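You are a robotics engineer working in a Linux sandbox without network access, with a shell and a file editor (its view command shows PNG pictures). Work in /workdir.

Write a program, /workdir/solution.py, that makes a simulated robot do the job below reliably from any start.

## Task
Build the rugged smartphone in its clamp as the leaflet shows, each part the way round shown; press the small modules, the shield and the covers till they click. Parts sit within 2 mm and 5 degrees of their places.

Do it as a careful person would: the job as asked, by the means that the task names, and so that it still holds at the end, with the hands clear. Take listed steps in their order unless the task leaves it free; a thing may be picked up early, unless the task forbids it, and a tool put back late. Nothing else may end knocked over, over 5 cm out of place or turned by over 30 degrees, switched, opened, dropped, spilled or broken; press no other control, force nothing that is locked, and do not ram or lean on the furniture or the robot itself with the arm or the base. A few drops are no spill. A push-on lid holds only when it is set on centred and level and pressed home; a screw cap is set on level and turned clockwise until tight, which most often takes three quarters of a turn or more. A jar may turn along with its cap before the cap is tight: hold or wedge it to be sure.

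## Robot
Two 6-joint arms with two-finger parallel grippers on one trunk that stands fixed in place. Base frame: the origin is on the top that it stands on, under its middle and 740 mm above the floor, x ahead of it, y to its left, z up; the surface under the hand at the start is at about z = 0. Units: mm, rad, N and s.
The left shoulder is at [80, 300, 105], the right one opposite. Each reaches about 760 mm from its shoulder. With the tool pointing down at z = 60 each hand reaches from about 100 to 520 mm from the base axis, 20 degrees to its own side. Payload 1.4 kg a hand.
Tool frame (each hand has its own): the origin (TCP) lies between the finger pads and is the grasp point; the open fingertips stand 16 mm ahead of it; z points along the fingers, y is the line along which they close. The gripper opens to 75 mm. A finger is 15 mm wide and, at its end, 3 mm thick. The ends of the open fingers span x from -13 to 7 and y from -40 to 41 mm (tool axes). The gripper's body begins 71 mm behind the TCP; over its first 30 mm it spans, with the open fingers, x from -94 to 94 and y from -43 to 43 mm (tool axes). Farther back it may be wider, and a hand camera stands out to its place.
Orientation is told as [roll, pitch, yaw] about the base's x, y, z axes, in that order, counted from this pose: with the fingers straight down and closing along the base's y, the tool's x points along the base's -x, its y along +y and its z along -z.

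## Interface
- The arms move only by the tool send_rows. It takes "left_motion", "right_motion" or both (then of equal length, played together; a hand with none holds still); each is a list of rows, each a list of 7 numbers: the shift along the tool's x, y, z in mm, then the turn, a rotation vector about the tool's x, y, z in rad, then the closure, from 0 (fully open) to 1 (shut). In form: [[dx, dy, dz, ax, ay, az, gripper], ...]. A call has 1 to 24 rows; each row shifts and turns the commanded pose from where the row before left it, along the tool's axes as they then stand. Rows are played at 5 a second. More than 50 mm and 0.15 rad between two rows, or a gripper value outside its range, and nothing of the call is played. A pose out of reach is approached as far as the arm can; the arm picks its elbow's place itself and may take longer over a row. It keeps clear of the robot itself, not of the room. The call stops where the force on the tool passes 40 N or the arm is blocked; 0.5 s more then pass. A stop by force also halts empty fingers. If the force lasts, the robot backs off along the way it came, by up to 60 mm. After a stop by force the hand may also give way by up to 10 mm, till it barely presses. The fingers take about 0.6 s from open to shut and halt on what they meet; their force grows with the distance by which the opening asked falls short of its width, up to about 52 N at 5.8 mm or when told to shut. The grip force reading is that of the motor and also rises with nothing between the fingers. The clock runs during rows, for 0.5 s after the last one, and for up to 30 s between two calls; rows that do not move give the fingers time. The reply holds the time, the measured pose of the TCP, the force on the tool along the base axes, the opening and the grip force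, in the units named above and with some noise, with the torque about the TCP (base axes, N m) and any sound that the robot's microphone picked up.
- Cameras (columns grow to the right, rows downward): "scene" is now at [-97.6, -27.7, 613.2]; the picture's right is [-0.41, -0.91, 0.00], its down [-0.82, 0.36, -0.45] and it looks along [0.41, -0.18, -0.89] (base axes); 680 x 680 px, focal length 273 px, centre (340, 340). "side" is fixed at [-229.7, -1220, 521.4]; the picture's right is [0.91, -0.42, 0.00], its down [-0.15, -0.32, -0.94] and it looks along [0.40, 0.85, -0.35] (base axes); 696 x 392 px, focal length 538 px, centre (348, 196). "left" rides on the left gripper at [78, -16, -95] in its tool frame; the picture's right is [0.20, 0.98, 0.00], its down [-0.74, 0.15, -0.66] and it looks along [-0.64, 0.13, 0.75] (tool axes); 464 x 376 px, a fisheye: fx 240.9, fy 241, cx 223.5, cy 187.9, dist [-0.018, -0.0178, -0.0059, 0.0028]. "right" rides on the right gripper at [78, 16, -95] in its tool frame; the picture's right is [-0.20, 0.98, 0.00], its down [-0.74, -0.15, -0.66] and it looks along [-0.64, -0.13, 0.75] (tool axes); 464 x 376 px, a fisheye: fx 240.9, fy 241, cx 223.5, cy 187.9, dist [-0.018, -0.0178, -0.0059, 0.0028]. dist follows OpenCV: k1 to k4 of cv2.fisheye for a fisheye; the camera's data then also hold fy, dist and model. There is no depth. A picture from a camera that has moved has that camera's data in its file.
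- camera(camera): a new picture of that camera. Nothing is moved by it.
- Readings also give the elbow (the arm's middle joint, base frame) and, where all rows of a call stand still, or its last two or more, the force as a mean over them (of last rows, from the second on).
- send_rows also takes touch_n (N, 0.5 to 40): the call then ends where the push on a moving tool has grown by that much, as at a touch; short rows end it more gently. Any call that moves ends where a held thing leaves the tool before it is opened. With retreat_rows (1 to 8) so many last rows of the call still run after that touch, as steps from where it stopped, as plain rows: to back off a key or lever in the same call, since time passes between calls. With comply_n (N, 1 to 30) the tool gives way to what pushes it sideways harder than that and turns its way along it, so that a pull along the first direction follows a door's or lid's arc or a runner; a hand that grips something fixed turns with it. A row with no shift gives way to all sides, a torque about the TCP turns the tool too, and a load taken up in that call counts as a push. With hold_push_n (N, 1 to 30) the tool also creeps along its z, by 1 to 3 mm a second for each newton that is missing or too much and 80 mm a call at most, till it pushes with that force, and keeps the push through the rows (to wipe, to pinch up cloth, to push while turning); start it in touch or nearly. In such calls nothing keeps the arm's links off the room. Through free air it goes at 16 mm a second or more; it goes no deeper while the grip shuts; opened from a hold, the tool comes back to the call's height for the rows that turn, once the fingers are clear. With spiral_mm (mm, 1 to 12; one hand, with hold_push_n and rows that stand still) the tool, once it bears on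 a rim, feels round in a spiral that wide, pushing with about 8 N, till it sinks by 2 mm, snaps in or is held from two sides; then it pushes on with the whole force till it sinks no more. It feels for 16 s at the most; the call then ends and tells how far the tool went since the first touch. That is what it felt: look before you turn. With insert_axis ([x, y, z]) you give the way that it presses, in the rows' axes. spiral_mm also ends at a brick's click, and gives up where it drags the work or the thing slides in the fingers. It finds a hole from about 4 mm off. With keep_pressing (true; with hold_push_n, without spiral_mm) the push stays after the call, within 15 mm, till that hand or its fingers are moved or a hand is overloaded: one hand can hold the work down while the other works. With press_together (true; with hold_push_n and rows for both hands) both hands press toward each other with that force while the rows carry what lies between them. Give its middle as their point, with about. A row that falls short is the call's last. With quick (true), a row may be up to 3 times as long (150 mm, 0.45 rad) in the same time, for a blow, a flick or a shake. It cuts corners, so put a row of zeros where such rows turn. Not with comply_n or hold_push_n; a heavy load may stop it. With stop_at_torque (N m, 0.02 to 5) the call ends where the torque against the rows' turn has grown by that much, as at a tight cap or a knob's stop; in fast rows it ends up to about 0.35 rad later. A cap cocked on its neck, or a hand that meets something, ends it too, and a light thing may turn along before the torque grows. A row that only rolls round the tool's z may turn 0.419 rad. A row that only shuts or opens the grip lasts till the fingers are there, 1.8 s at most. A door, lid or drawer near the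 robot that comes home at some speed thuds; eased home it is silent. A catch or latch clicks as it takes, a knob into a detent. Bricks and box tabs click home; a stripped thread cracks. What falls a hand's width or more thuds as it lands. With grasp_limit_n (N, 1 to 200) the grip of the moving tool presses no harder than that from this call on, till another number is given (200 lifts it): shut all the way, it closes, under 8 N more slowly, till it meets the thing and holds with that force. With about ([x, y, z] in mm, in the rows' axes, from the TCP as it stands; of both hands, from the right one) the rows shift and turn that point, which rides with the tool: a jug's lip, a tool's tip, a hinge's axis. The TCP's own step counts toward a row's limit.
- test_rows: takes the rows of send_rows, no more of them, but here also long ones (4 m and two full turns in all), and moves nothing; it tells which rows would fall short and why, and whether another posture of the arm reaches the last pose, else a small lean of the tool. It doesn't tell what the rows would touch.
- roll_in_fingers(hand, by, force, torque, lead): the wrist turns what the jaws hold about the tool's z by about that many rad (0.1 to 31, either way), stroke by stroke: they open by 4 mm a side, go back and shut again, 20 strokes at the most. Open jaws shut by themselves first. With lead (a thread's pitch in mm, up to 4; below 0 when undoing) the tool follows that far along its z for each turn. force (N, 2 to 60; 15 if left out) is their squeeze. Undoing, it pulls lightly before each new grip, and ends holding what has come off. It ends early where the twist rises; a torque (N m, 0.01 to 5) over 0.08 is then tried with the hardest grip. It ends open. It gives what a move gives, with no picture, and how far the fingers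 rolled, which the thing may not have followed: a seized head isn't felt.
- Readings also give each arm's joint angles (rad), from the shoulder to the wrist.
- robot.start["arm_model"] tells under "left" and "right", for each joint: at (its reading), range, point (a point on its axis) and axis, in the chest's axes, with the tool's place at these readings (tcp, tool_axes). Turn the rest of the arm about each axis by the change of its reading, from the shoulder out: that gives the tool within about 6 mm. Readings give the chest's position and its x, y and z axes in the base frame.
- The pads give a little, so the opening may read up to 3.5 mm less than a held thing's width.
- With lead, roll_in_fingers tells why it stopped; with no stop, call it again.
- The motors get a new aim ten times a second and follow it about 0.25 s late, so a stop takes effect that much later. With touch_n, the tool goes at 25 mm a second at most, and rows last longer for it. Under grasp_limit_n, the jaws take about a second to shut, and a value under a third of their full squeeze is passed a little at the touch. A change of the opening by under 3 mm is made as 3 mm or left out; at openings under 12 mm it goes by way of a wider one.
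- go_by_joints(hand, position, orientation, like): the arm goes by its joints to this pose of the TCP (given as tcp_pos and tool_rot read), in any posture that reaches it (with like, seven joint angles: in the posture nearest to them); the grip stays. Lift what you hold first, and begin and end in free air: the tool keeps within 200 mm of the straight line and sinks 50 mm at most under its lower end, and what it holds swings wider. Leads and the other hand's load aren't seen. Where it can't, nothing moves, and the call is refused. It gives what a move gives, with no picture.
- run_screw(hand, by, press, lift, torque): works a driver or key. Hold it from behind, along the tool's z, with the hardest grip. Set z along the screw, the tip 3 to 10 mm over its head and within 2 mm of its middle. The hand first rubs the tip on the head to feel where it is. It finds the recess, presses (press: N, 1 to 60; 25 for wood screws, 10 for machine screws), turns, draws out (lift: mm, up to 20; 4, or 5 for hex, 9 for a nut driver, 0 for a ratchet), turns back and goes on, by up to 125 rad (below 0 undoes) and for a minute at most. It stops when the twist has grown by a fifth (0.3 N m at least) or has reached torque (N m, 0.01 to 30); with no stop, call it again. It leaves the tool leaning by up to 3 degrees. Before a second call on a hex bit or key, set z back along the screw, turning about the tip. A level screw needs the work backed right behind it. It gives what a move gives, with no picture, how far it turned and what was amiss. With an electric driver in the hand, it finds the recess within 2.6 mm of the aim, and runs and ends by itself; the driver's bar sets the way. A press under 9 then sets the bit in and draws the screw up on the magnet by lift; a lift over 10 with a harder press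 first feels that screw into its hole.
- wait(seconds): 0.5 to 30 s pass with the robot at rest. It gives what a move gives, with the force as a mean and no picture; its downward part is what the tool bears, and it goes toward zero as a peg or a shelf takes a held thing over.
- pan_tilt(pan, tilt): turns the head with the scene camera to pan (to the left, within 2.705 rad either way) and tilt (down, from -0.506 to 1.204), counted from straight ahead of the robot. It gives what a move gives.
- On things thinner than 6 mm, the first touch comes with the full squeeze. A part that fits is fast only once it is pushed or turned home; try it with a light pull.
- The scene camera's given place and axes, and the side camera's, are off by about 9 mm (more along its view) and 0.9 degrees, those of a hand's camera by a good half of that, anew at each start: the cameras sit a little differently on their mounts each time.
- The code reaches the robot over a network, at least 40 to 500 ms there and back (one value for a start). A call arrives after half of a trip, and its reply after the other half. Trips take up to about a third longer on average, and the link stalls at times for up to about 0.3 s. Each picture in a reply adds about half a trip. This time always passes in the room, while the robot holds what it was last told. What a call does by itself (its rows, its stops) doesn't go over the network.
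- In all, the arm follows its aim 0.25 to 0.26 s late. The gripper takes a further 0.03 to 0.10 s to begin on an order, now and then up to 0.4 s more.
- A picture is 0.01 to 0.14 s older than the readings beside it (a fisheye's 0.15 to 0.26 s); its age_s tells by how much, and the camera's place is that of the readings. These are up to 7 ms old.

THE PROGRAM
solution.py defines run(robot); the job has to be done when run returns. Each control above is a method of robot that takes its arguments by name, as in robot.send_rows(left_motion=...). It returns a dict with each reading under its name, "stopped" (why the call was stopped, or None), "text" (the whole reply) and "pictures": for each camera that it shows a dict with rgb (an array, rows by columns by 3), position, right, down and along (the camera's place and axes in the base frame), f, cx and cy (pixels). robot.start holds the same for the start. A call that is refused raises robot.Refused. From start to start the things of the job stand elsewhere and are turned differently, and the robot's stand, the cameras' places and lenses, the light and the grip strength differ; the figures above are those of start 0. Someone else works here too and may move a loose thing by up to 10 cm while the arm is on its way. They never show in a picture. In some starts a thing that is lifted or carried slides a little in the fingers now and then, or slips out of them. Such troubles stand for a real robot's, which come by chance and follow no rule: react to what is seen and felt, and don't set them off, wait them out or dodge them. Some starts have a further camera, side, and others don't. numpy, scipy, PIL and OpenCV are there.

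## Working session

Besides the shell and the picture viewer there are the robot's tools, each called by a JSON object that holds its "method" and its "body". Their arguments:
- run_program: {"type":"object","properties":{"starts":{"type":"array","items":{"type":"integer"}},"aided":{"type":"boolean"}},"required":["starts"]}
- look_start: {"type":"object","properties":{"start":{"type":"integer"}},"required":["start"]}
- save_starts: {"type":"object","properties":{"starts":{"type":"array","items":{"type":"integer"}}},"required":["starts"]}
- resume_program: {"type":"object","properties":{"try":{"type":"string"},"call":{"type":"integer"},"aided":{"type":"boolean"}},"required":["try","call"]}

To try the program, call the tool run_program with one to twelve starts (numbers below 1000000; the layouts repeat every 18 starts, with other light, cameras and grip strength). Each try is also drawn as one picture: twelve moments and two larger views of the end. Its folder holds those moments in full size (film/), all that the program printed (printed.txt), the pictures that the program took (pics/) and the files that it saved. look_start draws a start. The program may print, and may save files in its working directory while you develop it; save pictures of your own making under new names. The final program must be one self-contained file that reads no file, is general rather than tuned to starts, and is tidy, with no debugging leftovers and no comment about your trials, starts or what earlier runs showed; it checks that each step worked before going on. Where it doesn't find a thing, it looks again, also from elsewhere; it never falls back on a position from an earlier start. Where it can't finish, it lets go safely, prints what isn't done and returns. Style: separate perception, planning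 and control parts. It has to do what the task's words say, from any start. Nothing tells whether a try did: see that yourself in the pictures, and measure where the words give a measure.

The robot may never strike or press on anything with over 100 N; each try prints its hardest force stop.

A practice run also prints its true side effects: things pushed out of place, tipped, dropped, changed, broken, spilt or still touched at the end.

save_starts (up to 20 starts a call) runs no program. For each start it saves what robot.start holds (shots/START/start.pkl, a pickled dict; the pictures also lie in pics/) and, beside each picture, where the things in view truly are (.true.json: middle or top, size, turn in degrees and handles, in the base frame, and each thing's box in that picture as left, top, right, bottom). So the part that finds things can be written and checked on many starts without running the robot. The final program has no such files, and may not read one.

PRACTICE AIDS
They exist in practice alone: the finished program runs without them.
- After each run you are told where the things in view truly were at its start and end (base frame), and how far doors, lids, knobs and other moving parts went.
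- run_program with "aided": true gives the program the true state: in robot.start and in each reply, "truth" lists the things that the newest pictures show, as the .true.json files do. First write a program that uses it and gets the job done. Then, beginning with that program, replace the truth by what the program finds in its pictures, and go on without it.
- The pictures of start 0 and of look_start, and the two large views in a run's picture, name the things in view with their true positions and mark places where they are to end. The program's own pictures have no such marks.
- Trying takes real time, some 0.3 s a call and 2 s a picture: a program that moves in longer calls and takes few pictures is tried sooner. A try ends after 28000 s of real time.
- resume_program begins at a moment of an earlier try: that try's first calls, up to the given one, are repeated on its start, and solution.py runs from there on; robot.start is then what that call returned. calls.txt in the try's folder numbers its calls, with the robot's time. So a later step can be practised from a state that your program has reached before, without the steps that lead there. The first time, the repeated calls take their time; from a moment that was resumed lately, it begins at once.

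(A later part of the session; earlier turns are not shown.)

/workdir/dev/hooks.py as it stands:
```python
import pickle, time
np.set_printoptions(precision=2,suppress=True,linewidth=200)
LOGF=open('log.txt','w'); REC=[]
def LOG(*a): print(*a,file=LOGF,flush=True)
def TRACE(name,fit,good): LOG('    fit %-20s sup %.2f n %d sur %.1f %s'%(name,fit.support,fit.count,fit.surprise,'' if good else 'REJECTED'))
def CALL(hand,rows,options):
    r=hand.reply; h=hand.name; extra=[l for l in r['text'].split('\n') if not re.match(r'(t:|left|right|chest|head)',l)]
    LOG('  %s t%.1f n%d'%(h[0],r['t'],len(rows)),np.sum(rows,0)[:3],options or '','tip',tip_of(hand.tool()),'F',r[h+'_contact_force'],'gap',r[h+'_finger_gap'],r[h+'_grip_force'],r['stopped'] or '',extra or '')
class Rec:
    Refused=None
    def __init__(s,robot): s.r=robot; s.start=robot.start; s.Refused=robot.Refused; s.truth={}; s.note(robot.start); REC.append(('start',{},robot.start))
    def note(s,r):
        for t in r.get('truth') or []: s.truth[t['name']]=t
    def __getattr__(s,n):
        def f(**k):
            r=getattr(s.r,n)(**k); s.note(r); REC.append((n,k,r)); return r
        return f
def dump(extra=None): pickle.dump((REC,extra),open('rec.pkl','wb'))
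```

```bash
cd /workdir && wc -l src/*.py dev/hooks.py && cat src/a_geometry.py src/b_shapes.py
```

```text
  124 src/a_geometry.py
  155 src/b_shapes.py
  309 src/c_vision.py
  231 src/d_world.py
  137 src/e_find.py
  183 src/f_sight.py
  305 src/g_plan.py
   73 src/h_hand.py
   18 dev/hooks.py
 1535 total
import collections
import functools
import itertools
import re

import cv2
import numpy as np
from scipy import ndimage
from scipy.spatial import ConvexHull

# ======================================================================================
# Geometry. Poses are 4 x 4 matrices, twists are [shift in mm, rotation vector in rad].
# ======================================================================================

DEG = np.pi / 180
UP = np.array([0.0, 0.0, 1.0])
DOWN = np.diag([-1.0, 1.0, -1.0])


def rotation(vector):
    return cv2.Rodrigues(np.asarray(vector, float))[0]


def rotation_vector(matrix):
    skew = 0.5 * np.array([matrix[2, 1] - matrix[1, 2], matrix[0, 2] - matrix[2, 0], matrix[1, 0] - matrix[0, 1]])
    sine, cosine = np.linalg.norm(skew), 0.5 * (np.trace(matrix) - 1)
    if cosine < -0.9:
        return cv2.Rodrigues(np.ascontiguousarray(matrix))[0].ravel()
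    return skew * (np.arctan2(sine, cosine) / sine if sine > 1e-12 else 1.0)


def pose(position=(0, 0, 0), axes=np.eye(3)):
    result = np.eye(4)
    result[:3, :3], result[:3, 3] = axes, position
    return result


def flat_pose(x, y, yaw=0.0, z=0.0):
    return pose((x, y, z), rotation((0, 0, yaw)))


def from_twist(twist):
    return pose(twist[:3], rotation(twist[3:]))


def to_twist(matrix):
    return np.concatenate([matrix[:3, 3], rotation_vector(matrix[:3, :3])])


def inverse(matrix):
    return pose(-matrix[:3, :3].T @ matrix[:3, 3], matrix[:3, :3].T)


def moved(matrix, points):
    return np.asarray(points) @ matrix[:3, :3].T + matrix[:3, 3]


def shifted(matrix, shift):
    return pose(matrix[:3, 3] + shift, matrix[:3, :3])


def screw(axis, point, angle):
    """The motion that turns everything about an axis through a point."""
    turn = rotation(axis * angle)
    return pose(point - turn @ point, turn)


def adjoint(matrix):
    """Takes a twist given in the frame of a pose to the frame that the pose is given in."""
    turn, (x, y, z) = matrix[:3, :3], matrix[:3, 3]
    return np.block([[turn, np.array([[0, -z, y], [z, 0, -x], [-y, x, 0]]) @ turn], [np.zeros((3, 3)), turn]])


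def yaw_of(matrix):
    return np.arctan2(matrix[1, 0], matrix[0, 0])


def levelled(matrix):
    return flat_pose(matrix[0, 3], matrix[1, 3], yaw_of(matrix), matrix[2, 3])


def apart(first, second):
    """The distance and the angle between two poses."""
    twist = to_twist(inverse(first) @ second)
    return np.linalg.norm(twist[:3]), np.linalg.norm(twist[3:])


def wrapped(angle, period=2 * np.pi):
    return (angle + period / 2) % period - period / 2


def orthonormal(matrix):
    u, _, v = np.linalg.svd(matrix)
    return u @ v


def unit(vectors):
    return vectors / np.maximum(np.linalg.norm(vectors, axis=-1, keepdims=True), 1e-12)


def rectangle(width, depth, x=0.0, y=0.0, radius=0.0):
    """Outline of a rectangle, with rounded corners if a radius is given."""
    points = []
    for quarter, (sx, sy) in enumerate(((1, 1), (-1, 1), (-1, -1), (1, -1))):
        for angle in (quarter + np.linspace(0, 1, 4 if radius else 1)) * np.pi / 2:
            points.append((x + sx * (width / 2 - radius) + radius * np.cos(angle),
                           y + sy * (depth / 2 - radius) + radius * np.sin(angle)))
    return np.array(points)


def square(width):
    return rectangle(width, width)


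def circle(diameter, x=0.0, y=0.0, corners=12):
    angles = (np.arange(corners) + 0.5) * 2 * np.pi / corners
    radius = diameter / (1 + np.cos(np.pi / corners))
    return np.stack([x + radius * np.cos(angles), y + radius * np.sin(angles)], 1)


def prism(outline, bottom, top):
    return np.array([(x, y, z) for z in (bottom, top) for x, y in outline], float)


# ======================================================================================
# What the things look like. Each thing's frame has its origin in the middle of its foot;
# x runs along the phone toward its speaker end and y away from the robot, as in the leaflet.
# ======================================================================================

TABLE = np.array([112.0, 148.0, 178.0])
FLOOR = 18.0
LEAFLET_WIDTH, LEAFLET_HEIGHT, LEAFLET_LEAN = 420.0, 297.0, 26.8 * DEG


def solid(outline, top, colour, bottom=0.0, trust=1.0):
    return prism(outline, bottom, top), colour, trust


def label(outline, height, colour, trust=1.0):
    return solid(outline, height, colour, height - 0.1, trust)


def marked(outline, top, colour, *marks, bottom=0.0):
    """A solid with marks, each an outline and a colour, printed one over the other on its top."""
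    return [solid(outline, top, colour, bottom)] + [
        label(mark, top + 0.01 * (layer + 1), paint) for layer, (mark, paint) in enumerate(marks)]


def lens(diameter, x, y):
    return (circle(diameter, x, y), (170, 170, 172)), (circle(diameter - 3.0, x, y), (42, 45, 62))


def stripes(count, pitch, outline, colour):
    return [(outline + np.multiply(pitch, index - (count - 1) / 2), colour) for index in range(count)]


def ring(outer, inner, top, colour, bottom=0.0, trust=1.0):
    return [solid([outer[i - 1], outer[i], inner[i], inner[i - 1]], top, colour, bottom, trust) for i in range(len(outer))]


def cover_outline(width, depth, radius, side):
    """A cover for one end of the phone: the two corners on that side are round."""
    rounded, sharp = rectangle(width, depth, radius=radius), rectangle(width, depth)
    return np.vstack([rounded[rounded[:, 0] * side > 0], sharp[sharp[:, 0] * side < 0]])


SOLIDS = {
    "large black camera": [
        solid(square(15.8), 7.5, (52, 52, 52), 1.1),
        *marked(circle(13.8), 9.1, (50, 50, 50), (circle(7.8), (52, 54, 72)), bottom=5)],
    "small teal camera": [
        solid(square(9.9), 7.6, (30, 125, 120), 1.0),
        *marked(circle(7.8), 8.9, (45, 45, 48), (circle(6.0), (52, 54, 72)), bottom=5)],
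    "white earpiece": marked(rectangle(12.0, 9.0), 7.2, (205, 205, 200), (rectangle(7.8, 3.8), (45, 45, 45)), bottom=0.7),
    "gold camera": [
        solid(square(13.0), 7.6, (180, 145, 70), 1.4),
        *marked(circle(10.8), 9.0, (45, 45, 48), (circle(8.1), (52, 54, 72)), bottom=5)],
    "green main board": [
        solid([(12, 22.1), (3.2, 31), (-12, 31), (-12, -31), (12, -31)], 1.5, (45, 105, 65)),
        *marked(rectangle(16.7, 30.8, 0, -7.2), 7.2, (170, 172, 175), (rectangle(13.7, 27.6, 0, -6.9), (45, 105, 65)),
                (rectangle(11.9, 13.0, 0, -1.2), (52, 52, 52)), (rectangle(10.1, 8.0, 0, -14.8), (52, 52, 52))),
        solid(rectangle(10.0, 12.0, -4.0, 20.2), 2.7, (52, 52, 52)),
        solid(rectangle(16.0, 3.0, 0, -27.2), 3.1, (205, 205, 200))],
    "copper shield": [solid(rectangle(20.2, 34.5), 5.8, (160, 95, 55), -0.3)],
    "red headphone jack": marked(rectangle(14.9, 7.9), 7.1, (185, 55, 42), *stripes(3, (4.0, 0), rectangle(1.8, 6.0), (175, 130, 60)), bottom=0.8),
    "blue charging module": [
        solid(rectangle(13.1, 22.3), 1.3, (35, 52, 105)),
        solid(rectangle(12.5, 14.6), 6.5, (45, 95, 185))],
    "loudspeaker": marked(rectangle(35.7, 23.7), 8.3, (72, 72, 74), (rectangle(20.4, 15.5), (185, 185, 188)),
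                          (rectangle(16.0, 11.0), (48, 48, 48)), bottom=0.9),
    "silver buzzer": marked(rectangle(19.4, 9.5), 6.6, (170, 172, 178), (rectangle(10.0, 7.1), (135, 75, 165)), bottom=0.6),
    "yellow card reader": marked(square(16.0), 6.9, (205, 178, 55), (square(12.1), (165, 168, 175)), bottom=1.0),
    "silver battery": marked(rectangle(54.2, 64.7), 8.8, (185, 185, 187), (rectangle(54.4, 7.4, 0, 28.3), (45, 95, 185)), bottom=0.0),
    "black camera cover": [
        solid(cover_outline(56.1, 78.5, 7.4, -1), 8.2, (48, 48, 50), 1.4),
        *marked(rectangle(21.8, 55.7, -14.2, 6.5, 5.1), 14.2, (72, 73, 78),
                *lens(15.5, -14.1, 23.2), *lens(12.5, -14.1, 3.6), *lens(9.4, -14.1, -12.5))],
    "grey speaker cover": [
        solid(cover_outline(49.6, 78.3, 7.6, 1), 8.2, (92, 95, 103), 0.9),
        *marked(rectangle(24.2, 54.7, -1.0, 3.1, 4.3), 13.6, (80, 83, 90),
                *stripes(5, (0, 3.4), rectangle(15.9, 1.4, -1.0, 17.7), (45, 46, 48)))],
    "orange battery door": [
        solid(rectangle(58.0, 78.3), 8.3, (205, 100, 42), 0.9),
        solid(rectangle(17.8, 44.2, 0, 0, 4.0), 13.1, (58, 58, 58))],
}


class Part:
    """place is the middle of its foot in the phone's frame. turns counts the ways round that look the same.

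    Each grip is (axis that the fingers close along, x, y, width, height of the fingertips over the foot).
    depth is how far the part sinks between what surrounds its place; squeeze is the grip's force."""

    def __init__(self, name, place, turns, grips, kind="module", depth=2.0, squeeze=35):
        self.name, self.turns, self.grips, self.depth, self.squeeze = name, turns, grips, depth, squeeze
        self.clicks, self.module = kind != "loose", kind == "module"
        self.places = [pose(place) @ flat_pose(0, 0, turn * 2 * np.pi / turns) for turn in range(turns)]
        self.corners = np.concatenate([points for points, _, _ in SOLIDS[name]])
        self.size = np.r_[np.ptp(self.corners[:, :2], axis=0), self.corners[:, 2].max()]
        self.radius = np.hypot(*self.size[:2]) / 2

    def misfit(self, in_phone):
        """How far the part is from its place: its corners sideways, its middle upward, and its lean."""
        error = min((inverse(place) @ in_phone for place in self.places), key=lambda each: abs(yaw_of(each)))
        foot = prism(rectangle(*self.size[:2]), 0, 0)
        return np.abs(moved(error, foot) - foot)[:, :2].max(), error[2, 3], np.arccos(min(error[2, 2], 1.0))


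def across(width, depth, height=3.2):
    return [("x", 0, 0, width, height), ("y", 0, 0, depth, height)]


# In the order of the leaflet's steps.
PARTS = {part.name: part for part in (
    Part("large black camera", (-68, 23, FLOOR), 4, across(16, 16)),
    Part("small teal camera", (-68, -12.5, FLOOR), 4, across(10, 10)),
    Part("white earpiece", (-68, -27.5, FLOOR), 2, across(12, 9)),
    Part("gold camera", (-68, 3.5, FLOOR), 4, across(13, 13)),
    Part("green main board", (-43, 0, FLOOR), 1, [("x", 0, -4, 17, 3.8), ("y", 0, -7, 31, 4.2)], "loose"),
    Part("copper shield", (-43, -7, FLOOR + 3), 2, across(21, 35, 2.2), "cover", depth=4.2),
    Part("red headphone jack", (69, -27, FLOOR), 2, across(15, 8)),
    Part("blue charging module", (70, -7, FLOOR), 2, across(12, 15)),
    Part("loudspeaker", (56, 20, FLOOR), 2, across(36, 24, 3.7)),
    Part("silver buzzer", (47, -26, FLOOR), 2, across(20, 10)),
    Part("yellow card reader", (46, -5, FLOOR), 4, across(16, 16)),
    Part("silver battery", (3, 0, FLOOR), 1, across(54, 64, 4.5), "loose", squeeze=22),
    Part("black camera cover", (-54, 0, 21), 1, [("x", -14, 0, 22, 9.8), ("y", -14, 6.5, 56, 9.8)], "cover"),
    Part("grey speaker cover", (57, 0, 21), 1, [("x", -1, 0, 24, 9.8), ("y", 0, 3, 55, 9.8)], "cover"),
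    Part("orange battery door", (3, 0, 21), 2, [("x", 0, 0, 18, 9.6), ("y", 0, 0, 44, 9.6)], "cover", depth=7.5))}


def phone_solids():
    """The empty phone in its clamp; the frame's origin is on the table under the phone's middle."""
    inner = rectangle(158.5, 72.1, radius=5)
    solids = [solid(rectangle(245.4, 86.9), 6.7, (150, 150, 152), trust=0.15),
              *[solid(rectangle(14, 53.8, side * 89.2), 17.9, (42, 88, 158), 6.7) for side in (1, -1)],
              solid(rectangle(5, 16, 107), 22, (150, 150, 152), 6.7, trust=0),
              solid(rectangle(8, 12, 118), 23, (40, 40, 40), 11, trust=0),
              solid(inner, FLOOR, (100, 102, 107), 14, trust=0),
              *ring(rectangle(164.5, 78.1, radius=8), inner, 22, (45, 46, 48), 14, trust=0.4),
              label(rectangle(17.8, 41.9, -43, -3, 1.5), FLOOR + 0.1, (152, 92, 50)),
              label(rectangle(49.7, 59.9, 3.05, 0, 1.5), FLOOR + 0.1, (57, 59, 65))]
    for part in PARTS.values():
        x, y, _ = part.places[0][:3, 3]
        if part.module:
            solids += [label(rectangle(6.6, 3.8, x, y), FLOOR + 0.14, (45, 45, 45)),
                       label(rectangle(3.8, 1.7, x, y), FLOOR + 0.24, (190, 165, 90))]
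    return solids


# Three cross sections of a finger in the tool's frame, from its tip back; y counts from the pad outward.
FINGER = np.array([[(6.5, -0.1, 13.5), (-3.5, -0.3, 12.7), (6.7, 2.6, 13.8), (-3.5, 2.4, 12.7)],
                   [(9.9, 0.3, -2.2), (-14.5, -0.1, 2.1), (7.5, 6.3, -9.8), (-9.8, 5.9, 2.0)],
                   [(18.8, 3.3, -61.3), (-52.7, 2.4, -41.5), (6.4, 25.9, -57.3), (-41.7, 27.0, -45.5)]])


def finger_solids(gap):
    return [((FINGER[i:i + 2].reshape(-1, 3) + (0, gap / 2, 0)) * (1, side, 1), (52, 54, 56), 1.0)
            for side in (1, -1) for i in (0, 1)]
```

```bash
cd /workdir && cat src/c_vision.py
```

```text
# ======================================================================================
# Perception: cameras, ray casting of the shapes, and fitting a shape to a picture
# ======================================================================================


class Picture:
    """One picture with its lens model and the camera pose that came with it."""

    def __init__(self, data, camera=None):
        self.camera = camera
        self.rgb = np.asarray(data["rgb"], np.float32)
        self.focal = np.array([data["f"], data.get("fy", data["f"])])
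        self.centre = np.array([data["cx"], data["cy"]])
        self.dist = np.asarray(data["dist"]) if data.get("model") == "fisheye" else None
        self.pose = pose(data["position"], orthonormal(np.stack([data["right"], data["down"], data["along"]], 1)))
        self.size = np.array(self.rgb.shape[1::-1])
        colours = self.rgb[::4, ::4].reshape(-1, 3)
        red, _, blue = ((colours + 1) / (colours[:, 1:2] + 1)).T
        bluish = (red > 0.6) & (red < 0.95) & (blue > red * 1.18) & (blue < 1.45) & (colours[:, 1] > 50)
        self.table_colour = np.median(colours[bluish], 0) if bluish.sum() > 50 else TABLE.copy()

    def _stretch(self, angle):
        k, square = self.dist, angle * angle
        return 1 + square * (k[0] + square * (k[1] + square * (k[2] + square * k[3])))

    def project(self, points):
        """Pixels of points given in the camera's frame."""
        if self.dist is None:
            return self.centre + self.focal * points[..., :2] / np.maximum(points[..., 2:], 1e-3)
        radius = np.hypot(points[..., :1], points[..., 1:2]) + 1e-9
        angle = np.minimum(np.arctan2(radius, points[..., 2:]), 1.4)
        return self.centre + self.focal * points[..., :2] * (angle * self._stretch(angle) / radius)

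    def rays(self, pixels):
        """Unit directions of pixels in the camera's frame."""
        plane = (pixels - self.centre) / self.focal
        if self.dist is None:
            return unit(np.concatenate([plane, np.ones_like(plane[..., :1])], -1))
        radius = np.hypot(plane[..., :1], plane[..., 1:]) + 1e-9
        angle = radius
        for _ in range(6):
            angle = np.minimum(radius / self._stretch(angle), 1.4)
        return np.concatenate([plane * np.sin(angle) / radius, np.cos(angle)], -1)

    def inside(self, pixels, margin=1.0):
        result = np.all((pixels >= margin) & (pixels <= self.size - 1 - margin), -1)
        if self.dist is not None:
            result &= np.linalg.norm((pixels - self.centre) / self.focal, axis=-1) < 0.97 - margin / self.focal[0]
        return result

    def sample(self, pixels):
        """Colours at a two-dimensional array of pixel positions."""
        return cv2.remap(self.rgb, pixels.astype(np.float32), None, cv2.INTER_CUBIC, borderMode=cv2.BORDER_REPLICATE)

    def foreign(self):
        """For each pixel, how much its colour differs from the table's around it. Soft shadows don't count."""
        colours, table = log_colours(cv2.GaussianBlur(self.rgb, (0, 0), 0.7)), log_colours(self.table_colour)
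        alike = np.float32(np.linalg.norm((colours - table) * (0.3, 1, 1), axis=2) < 0.3)[::4, ::4, None]
        around = cv2.GaussianBlur(colours[::4, ::4] * alike, (0, 0), 6) + 0.02 * table
        difference = colours - cv2.resize(around / (cv2.GaussianBlur(alike, (0, 0), 6)[..., None] + 0.02), tuple(self.size))
        difference[..., 0] = np.maximum(-0.5 - difference[..., 0], 0) * 0.7
        return np.linalg.norm(difference, axis=2)

    def paint(self, colours):
        """The colours that surfaces are expected to have under this picture's light."""
        return np.minimum(colours * (self.table_colour / TABLE), 255).astype(np.float32)


class Shape:
    """A rigid thing made of convex solids, each given as (corner points, colour, trust in its edges)."""

    def __init__(self, solids, outline_only=False):
        self.outline_only = outline_only
        planes, colours, edges, sides, trusts, self.spans, centres, radii = [], [], [], [], [], [], [], []
        for points, colour, trust in solids:
            hull, first = ConvexHull(points), len(planes)
            _, keep, face = np.unique(hull.equations.round(3) + 0.0, axis=0, return_index=True, return_inverse=True)
            face, decal = face.ravel(), np.ptp(points[:, 2]) < 0.25
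            for plane in hull.equations[keep]:
                planes.append(plane)
                colours.append(np.array(colour, float) * (1.0 if decal else 0.68 + 0.32 * abs(plane[2])))
            for a, triangle in enumerate(hull.simplices if trust else ()):
                for corner, b in enumerate(hull.neighbors[a]):
                    ends = points[np.delete(triangle, corner)]
                    if a < b and face[a] != face[b] and not (decal and ends[:, 2].min() < points[:, 2].max()):
                        edges.append(ends)
                        sides.append((first + face[a], first + face[b]))
                        trusts.append(trust)
            self.spans.append((first, len(planes)))
            centres.append(0.5 * (points.min(0) + points.max(0)))
            radii.append(np.linalg.norm(points - centres[-1], axis=1).max())
        self.planes, self.colours = np.array(planes), np.array(colours)
        self.edges, self.sides = np.array(edges).reshape(-1, 2, 3), np.array(sides, int).reshape(-1, 2)
        self.centres, self.radii, self.trust = np.array(centres), np.array(radii), np.array(trusts)
        self.corners = np.concatenate([solid[0] for solid in solids])

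    def cast(self, placement, rays):
        """Index of the face that each ray from the camera meets first (or -1), and one over its distance."""
        eye = inverse(placement)[:3, 3]
        local = np.ascontiguousarray((rays @ placement[:3, :3]).T, np.float32)
        height = self.planes[:, :3] @ eye + self.planes[:, 3]
        scaled = (-self.planes[:, :3] / np.where(np.abs(height) < 1e-6, 1e-6, height)[:, None]).astype(np.float32)
        distance = np.linalg.norm(self.centres - eye, axis=1)
        cone = np.where(distance > self.radii, np.sqrt(np.maximum(1 - (self.radii / distance) ** 2, 0)), -1)
        near = unit(self.centres - eye).astype(np.float32) @ local > cone[:, None] - 1e-5
        faces, nearness = np.full(len(rays), -1), np.zeros(len(rays), np.float32)
        for solid in np.flatnonzero(near.any(1)):
            first, last = self.spans[solid]
            front = height[first:last] > 0
            if not front.any():
                continue
            index = np.flatnonzero(near[solid])
            reach = scaled[first:last] @ local[:, index]
            entry = reach[front]
            closest = entry.min(0)
            hit = (closest > reach[~front].max(0)) & (closest > nearness[index])
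            faces[index[hit]] = first + np.flatnonzero(front)[entry[:, hit].argmin(0)]
            nearness[index[hit]] = closest[hit]
        return faces, nearness


def cast(bodies, rays):
    """Face labels of rays through bodies [(shape, pose in the camera's frame)] and each label's colour.

    Label 0 is the table, then follow the faces of the bodies in their order."""
    flat = rays.reshape(-1, 3)
    labels, nearest, colours = np.zeros(len(flat), int), np.zeros(len(flat), np.float32), [TABLE[None]]
    for shape, placement in bodies:
        faces, nearness = shape.cast(placement, flat)
        closer = nearness > nearest
        labels[closer], nearest[closer] = faces[closer] + sum(map(len, colours)), nearness[closer]
        colours.append(shape.colours)
    return labels.reshape(rays.shape[:-1]), np.concatenate(colours)


def hidden(bodies, points):
    """Which points in the camera's frame have one of the bodies before them."""
    flat = points.reshape(-1, 3)
    nearest = np.max([shape.cast(placement, unit(flat))[1] for shape, placement in bodies] + [np.zeros(len(flat))], 0)
    return (nearest * (np.linalg.norm(flat, axis=1) - 1.5) > 1).reshape(points.shape[:-1])


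STEP = 0.5
PROFILE = (np.arange(20) - 9.5) * STEP
BLUR = np.exp(-0.5 * ((PROFILE[3:-3, None] - PROFILE) / 0.85) ** 2).astype(np.float32)
BLUR /= BLUR.sum(1, keepdims=True)
OPPONENT = np.array([[0.58, 0.58, 0.58], [1.0, -1.0, 0.0], [0.58, 0.58, -1.15]], np.float32)


class Edges:
    """Short colour profiles across the visible edges of a shape, as predicted and as found in a picture."""

    def __init__(self, picture, shape, placement, others, limit=600):
        self.picture = picture
        eye = inverse(placement)[:3, 3]
        facing = (shape.planes[:, :3] @ eye + shape.planes[:, 3] > 0)[shape.sides].any(1)
        ends, sides = shape.edges[facing], shape.sides[facing]
        length = np.linalg.norm(np.diff(picture.project(moved(placement, ends)), axis=1)[:, 0], axis=1)
        counts = np.round(length / max(1.2, length.sum() / (1.6 * limit)) + 0.2).astype(int)
        edge = np.repeat(np.arange(len(ends)), counts)
        along = (np.arange(len(edge)) - np.repeat(np.cumsum(counts) - counts, counts) + 0.5) / counts[edge]
        direction = ends[edge, 1] - ends[edge, 0]
        points = ends[edge, 0] + along[:, None] * direction
        pixels = picture.project(moved(placement, points))
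        tangents = unit(picture.project(moved(placement, points + 0.05 * unit(direction))) - pixels)
        normals = tangents[:, ::-1] * (1, -1)
        bodies = [(shape, placement)] + list(others)
        beside, _ = cast(bodies, picture.rays(pixels[:, None] + normals[:, None] * PROFILE[9:11, None]))
        seen = (beside[:, :, None] == sides[edge][:, None] + 1).any((1, 2)) & (beside[:, 0] != beside[:, 1])
        seen &= picture.inside(pixels, 4) & (beside <= len(shape.planes)).any(1)
        if shape.outline_only:
            seen &= ((beside == 0) | (beside > len(shape.planes))).any(1)
        self.points, self.pixels, self.normals = points[seen], pixels[seen], normals[seen]
        self.trust = shape.trust[facing][edge][seen]
        self.spacing = float(np.mean(length[edge] / counts[edge])) if len(edge) else 1.0
        self.labels, colours = cast(bodies, picture.rays(self._across(PROFILE)))
        self.nominal = picture.paint(colours)
        self.colours = self.nominal.copy()

    def _across(self, offsets):
        return self.pixels[:, None] + self.normals[:, None] * offsets[:, None]

    def observed(self, margin):
        """The picture's profiles, longer than the predicted ones by a margin of steps at each end."""
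        places = self._across((np.arange(len(BLUR) + 2 * margin) - (len(BLUR) - 1) / 2 - margin) * STEP)
        tangents = self.normals[:, None, ::-1] * (1, -1) * min(0.4 * self.spacing, 1.5)
        return (self.picture.sample(places - tangents) + self.picture.sample(places + tangents)) / 2

    def predicted(self):
        return BLUR @ self.colours[self.labels]

    def adapt_colours(self):
        """Let each face take the colour that it has in the picture; faces that hardly show keep their own."""
        labels, count = self.labels.ravel(), len(self.colours)
        weight = np.bincount(labels, np.tile(BLUR.sum(0), len(self.labels)), count)[:, None]
        observed = self.observed(0)
        for _ in range(8):
            error = (BLUR.T @ (observed - self.predicted())).reshape(-1, 3)
            pull = np.stack([np.bincount(labels, error[:, channel], count) for channel in range(3)], 1)
            self.colours += (1.3 * (pull + 0.5 * (self.nominal - self.colours)) / (weight + 1)).astype(np.float32)
            np.clip(self.colours, 0, 255, out=self.colours)

    def match(self, reach):
        """Shifts along the normals, how well each profile matches at each shift (up to 1), and its contrast."""
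        margin = int(np.ceil(reach / STEP))
        window = np.hanning(len(BLUR) + 1)[1:-1, None].astype(np.float32) ** 0.5
        wanted = np.diff(self.predicted() @ OPPONENT.T, axis=1) * window
        found = np.diff(self.observed(margin) @ OPPONENT.T, axis=1)
        found = np.lib.stride_tricks.sliding_window_view(found, len(window), 1) * window[:, 0]
        contrast = np.sqrt((wanted ** 2).sum((1, 2)))
        energy = np.sqrt((found ** 2).sum((2, 3)) + 16 + 0.04 * contrast[:, None] ** 2)
        score = np.einsum("nkc,nsck->ns", wanted, found) / energy / (contrast[:, None] + 1e-3)
        return np.arange(-margin, margin + 1) * STEP, score, contrast

    def jacobian(self, placement):
        """How far each edge point moves along its normal for a twist of the shape in its own frame."""
        gradient = np.stack([((self.picture.project(moved(placement, self.points + 0.01 * axis)) - self.pixels)
                              * self.normals).sum(1) / 0.01 for axis in np.eye(3)], 1)
        return np.concatenate([gradient, np.cross(self.points, gradient)], 1)


class Fit:
    """A shape's pose in the camera's frame, refined from a guess with the given spread (a twist's covariance).

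    information and pull are the picture's own normal equations for a twist from the pose found; support is the
    share of the shape's visible edges that were found where they belong."""

    def __init__(self, picture, shape, guess, spread, others=(), reaches=(4, 2, 1.5), limit=600):
        prior = np.linalg.inv(np.diag(np.square(spread)) if np.ndim(spread) == 1 else spread)
        self.pose, self.support, self.count, self.edges = guess, 0.0, 0, None
        self.information, self.pull = np.zeros((6, 6)), np.zeros(6)
        for reach in reaches:
            edges = Edges(picture, shape, self.pose, others, limit)
            if len(edges.points) < 12:
                self.support = 0.0
                return
            if reach <= 2:
                edges.adapt_colours()
            step = self._solve(edges, reach, prior, to_twist(inverse(guess) @ self.pose))
            self.pose, self.edges, self.count = self.pose @ from_twist(step), edges, len(edges.points)

    def _solve(self, edges, reach, prior, offset):
        shifts, score, contrast = edges.match(reach + 1)
        jacobian = edges.jacobian(self.pose)
        strength = edges.trust * contrast ** 2 / (contrast ** 2 + 12.0 ** 2)
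        left, middle, right = score[:, :-2], score[:, 1:-1], score[:, 2:]
        peaks = (middle >= left) & (middle > right) & (middle > 0.3)
        places = shifts[1:-1] + STEP * np.where(peaks, 0.5 * (left - right) / np.minimum(left + right - 2 * middle, -1e-6), 0)
        quality = np.where(peaks, middle ** 4, 0)
        trust = strength * min(edges.spacing, 4.0) / 1.2 ** 2
        step = np.zeros(6)
        for width in np.r_[np.geomspace(max(0.7 * reach, 0.5), 0.5, 8), 0.5, 0.5]:
            share = quality * np.exp(-0.5 * ((places - (jacobian @ step)[:, None]) / width) ** 2)
            total = share.sum(1)
            target = (share * places).sum(1) / (total + 1e-9)
            belief = total / (total + 0.15)
            self.information = jacobian.T @ (jacobian * (trust * belief)[:, None])
            pull = jacobian.T @ (trust * belief * target)
            step = np.linalg.solve(self.information + prior, pull - prior @ offset)
        self.pull = pull - self.information @ step
        self.support = float((strength * belief).sum() / (strength.sum() + 1e-9))
        return step


def log_colours(rgb):
    """Brightness and two colour differences, on a scale on which a change of the light only adds a constant."""
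    return np.log(np.maximum(rgb, 0).astype(np.float32) + 12) @ (OPPONENT.T * np.float32([0.8, 1.5, 1.5]))


def detail(image, valid, width):
    """What is left of a picture once its slow changes are taken out; zero where it is not valid."""
    weight = valid.astype(np.float32)[..., None]
    slow = cv2.GaussianBlur(image * weight, (0, 0), width) / (cv2.GaussianBlur(weight, (0, 0), width)[..., None] + 1e-3)
    return (image - slow) * weight


def grid(half_width, half_depth, cell, height):
    x, y = np.meshgrid(*(np.arange(-round(half / cell), round(half / cell) + 1) * cell for half in (half_width, half_depth)))
    return np.stack([x, y, np.full_like(x, height)], -1)


def search(picture, shape, guess, radius, turns, cell, height, others=()):
    """Slide and turn a shape in its own plane, around a guess in the camera's frame.

    Gives (likeness, pose) for each turn, the best first."""
    half = np.max([np.abs(shape.corners @ rotation((0, 0, turn)).T).max(0) for turn in turns], 0)[:2] + 3 * cell
    margin = int(np.ceil(radius / cell))
    points = moved(guess, grid(*(half + margin * cell), cell, height))
    pixels = picture.project(points)
    valid = picture.inside(pixels) & ~hidden(others, points)
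    width = max(2.5, 0.12 * half.min() / cell + 1)
    image = detail(cv2.GaussianBlur(log_colours(picture.sample(pixels)), (0, 0), 0.6), valid, width)
    rays = unit(points[margin:points.shape[0] - margin, margin:points.shape[1] - margin])
    found = []
    for turn in turns:
        labels, colours = cast([(shape, guess @ flat_pose(0, 0, turn))], rays)
        model = cv2.GaussianBlur(log_colours(picture.paint(colours))[labels], (0, 0), 0.8)
        cover = cv2.dilate(np.float32(labels > 0), np.ones((5, 5)))
        model = detail(model, np.ones_like(cover), width) * cover[..., None]
        power = (model ** 2).sum(2)
        likeness = cv2.matchTemplate(image, model, cv2.TM_CCORR) / np.sqrt(
            (np.maximum(cv2.matchTemplate((image ** 2).sum(2), cover, cv2.TM_CCORR), 0) + 0.05 * power.sum())
            * (np.maximum(cv2.matchTemplate(np.float32(valid), power, cv2.TM_CCORR), 0) + 0.1 * power.sum()) + 1e-9)
        row, column = np.unravel_index(likeness.argmax(), likeness.shape)
        found.append((float(likeness[row, column]), guess @ flat_pose((column - margin) * cell, (row - margin) * cell, turn)))
    return sorted(found, key=lambda item: -item[0])
```

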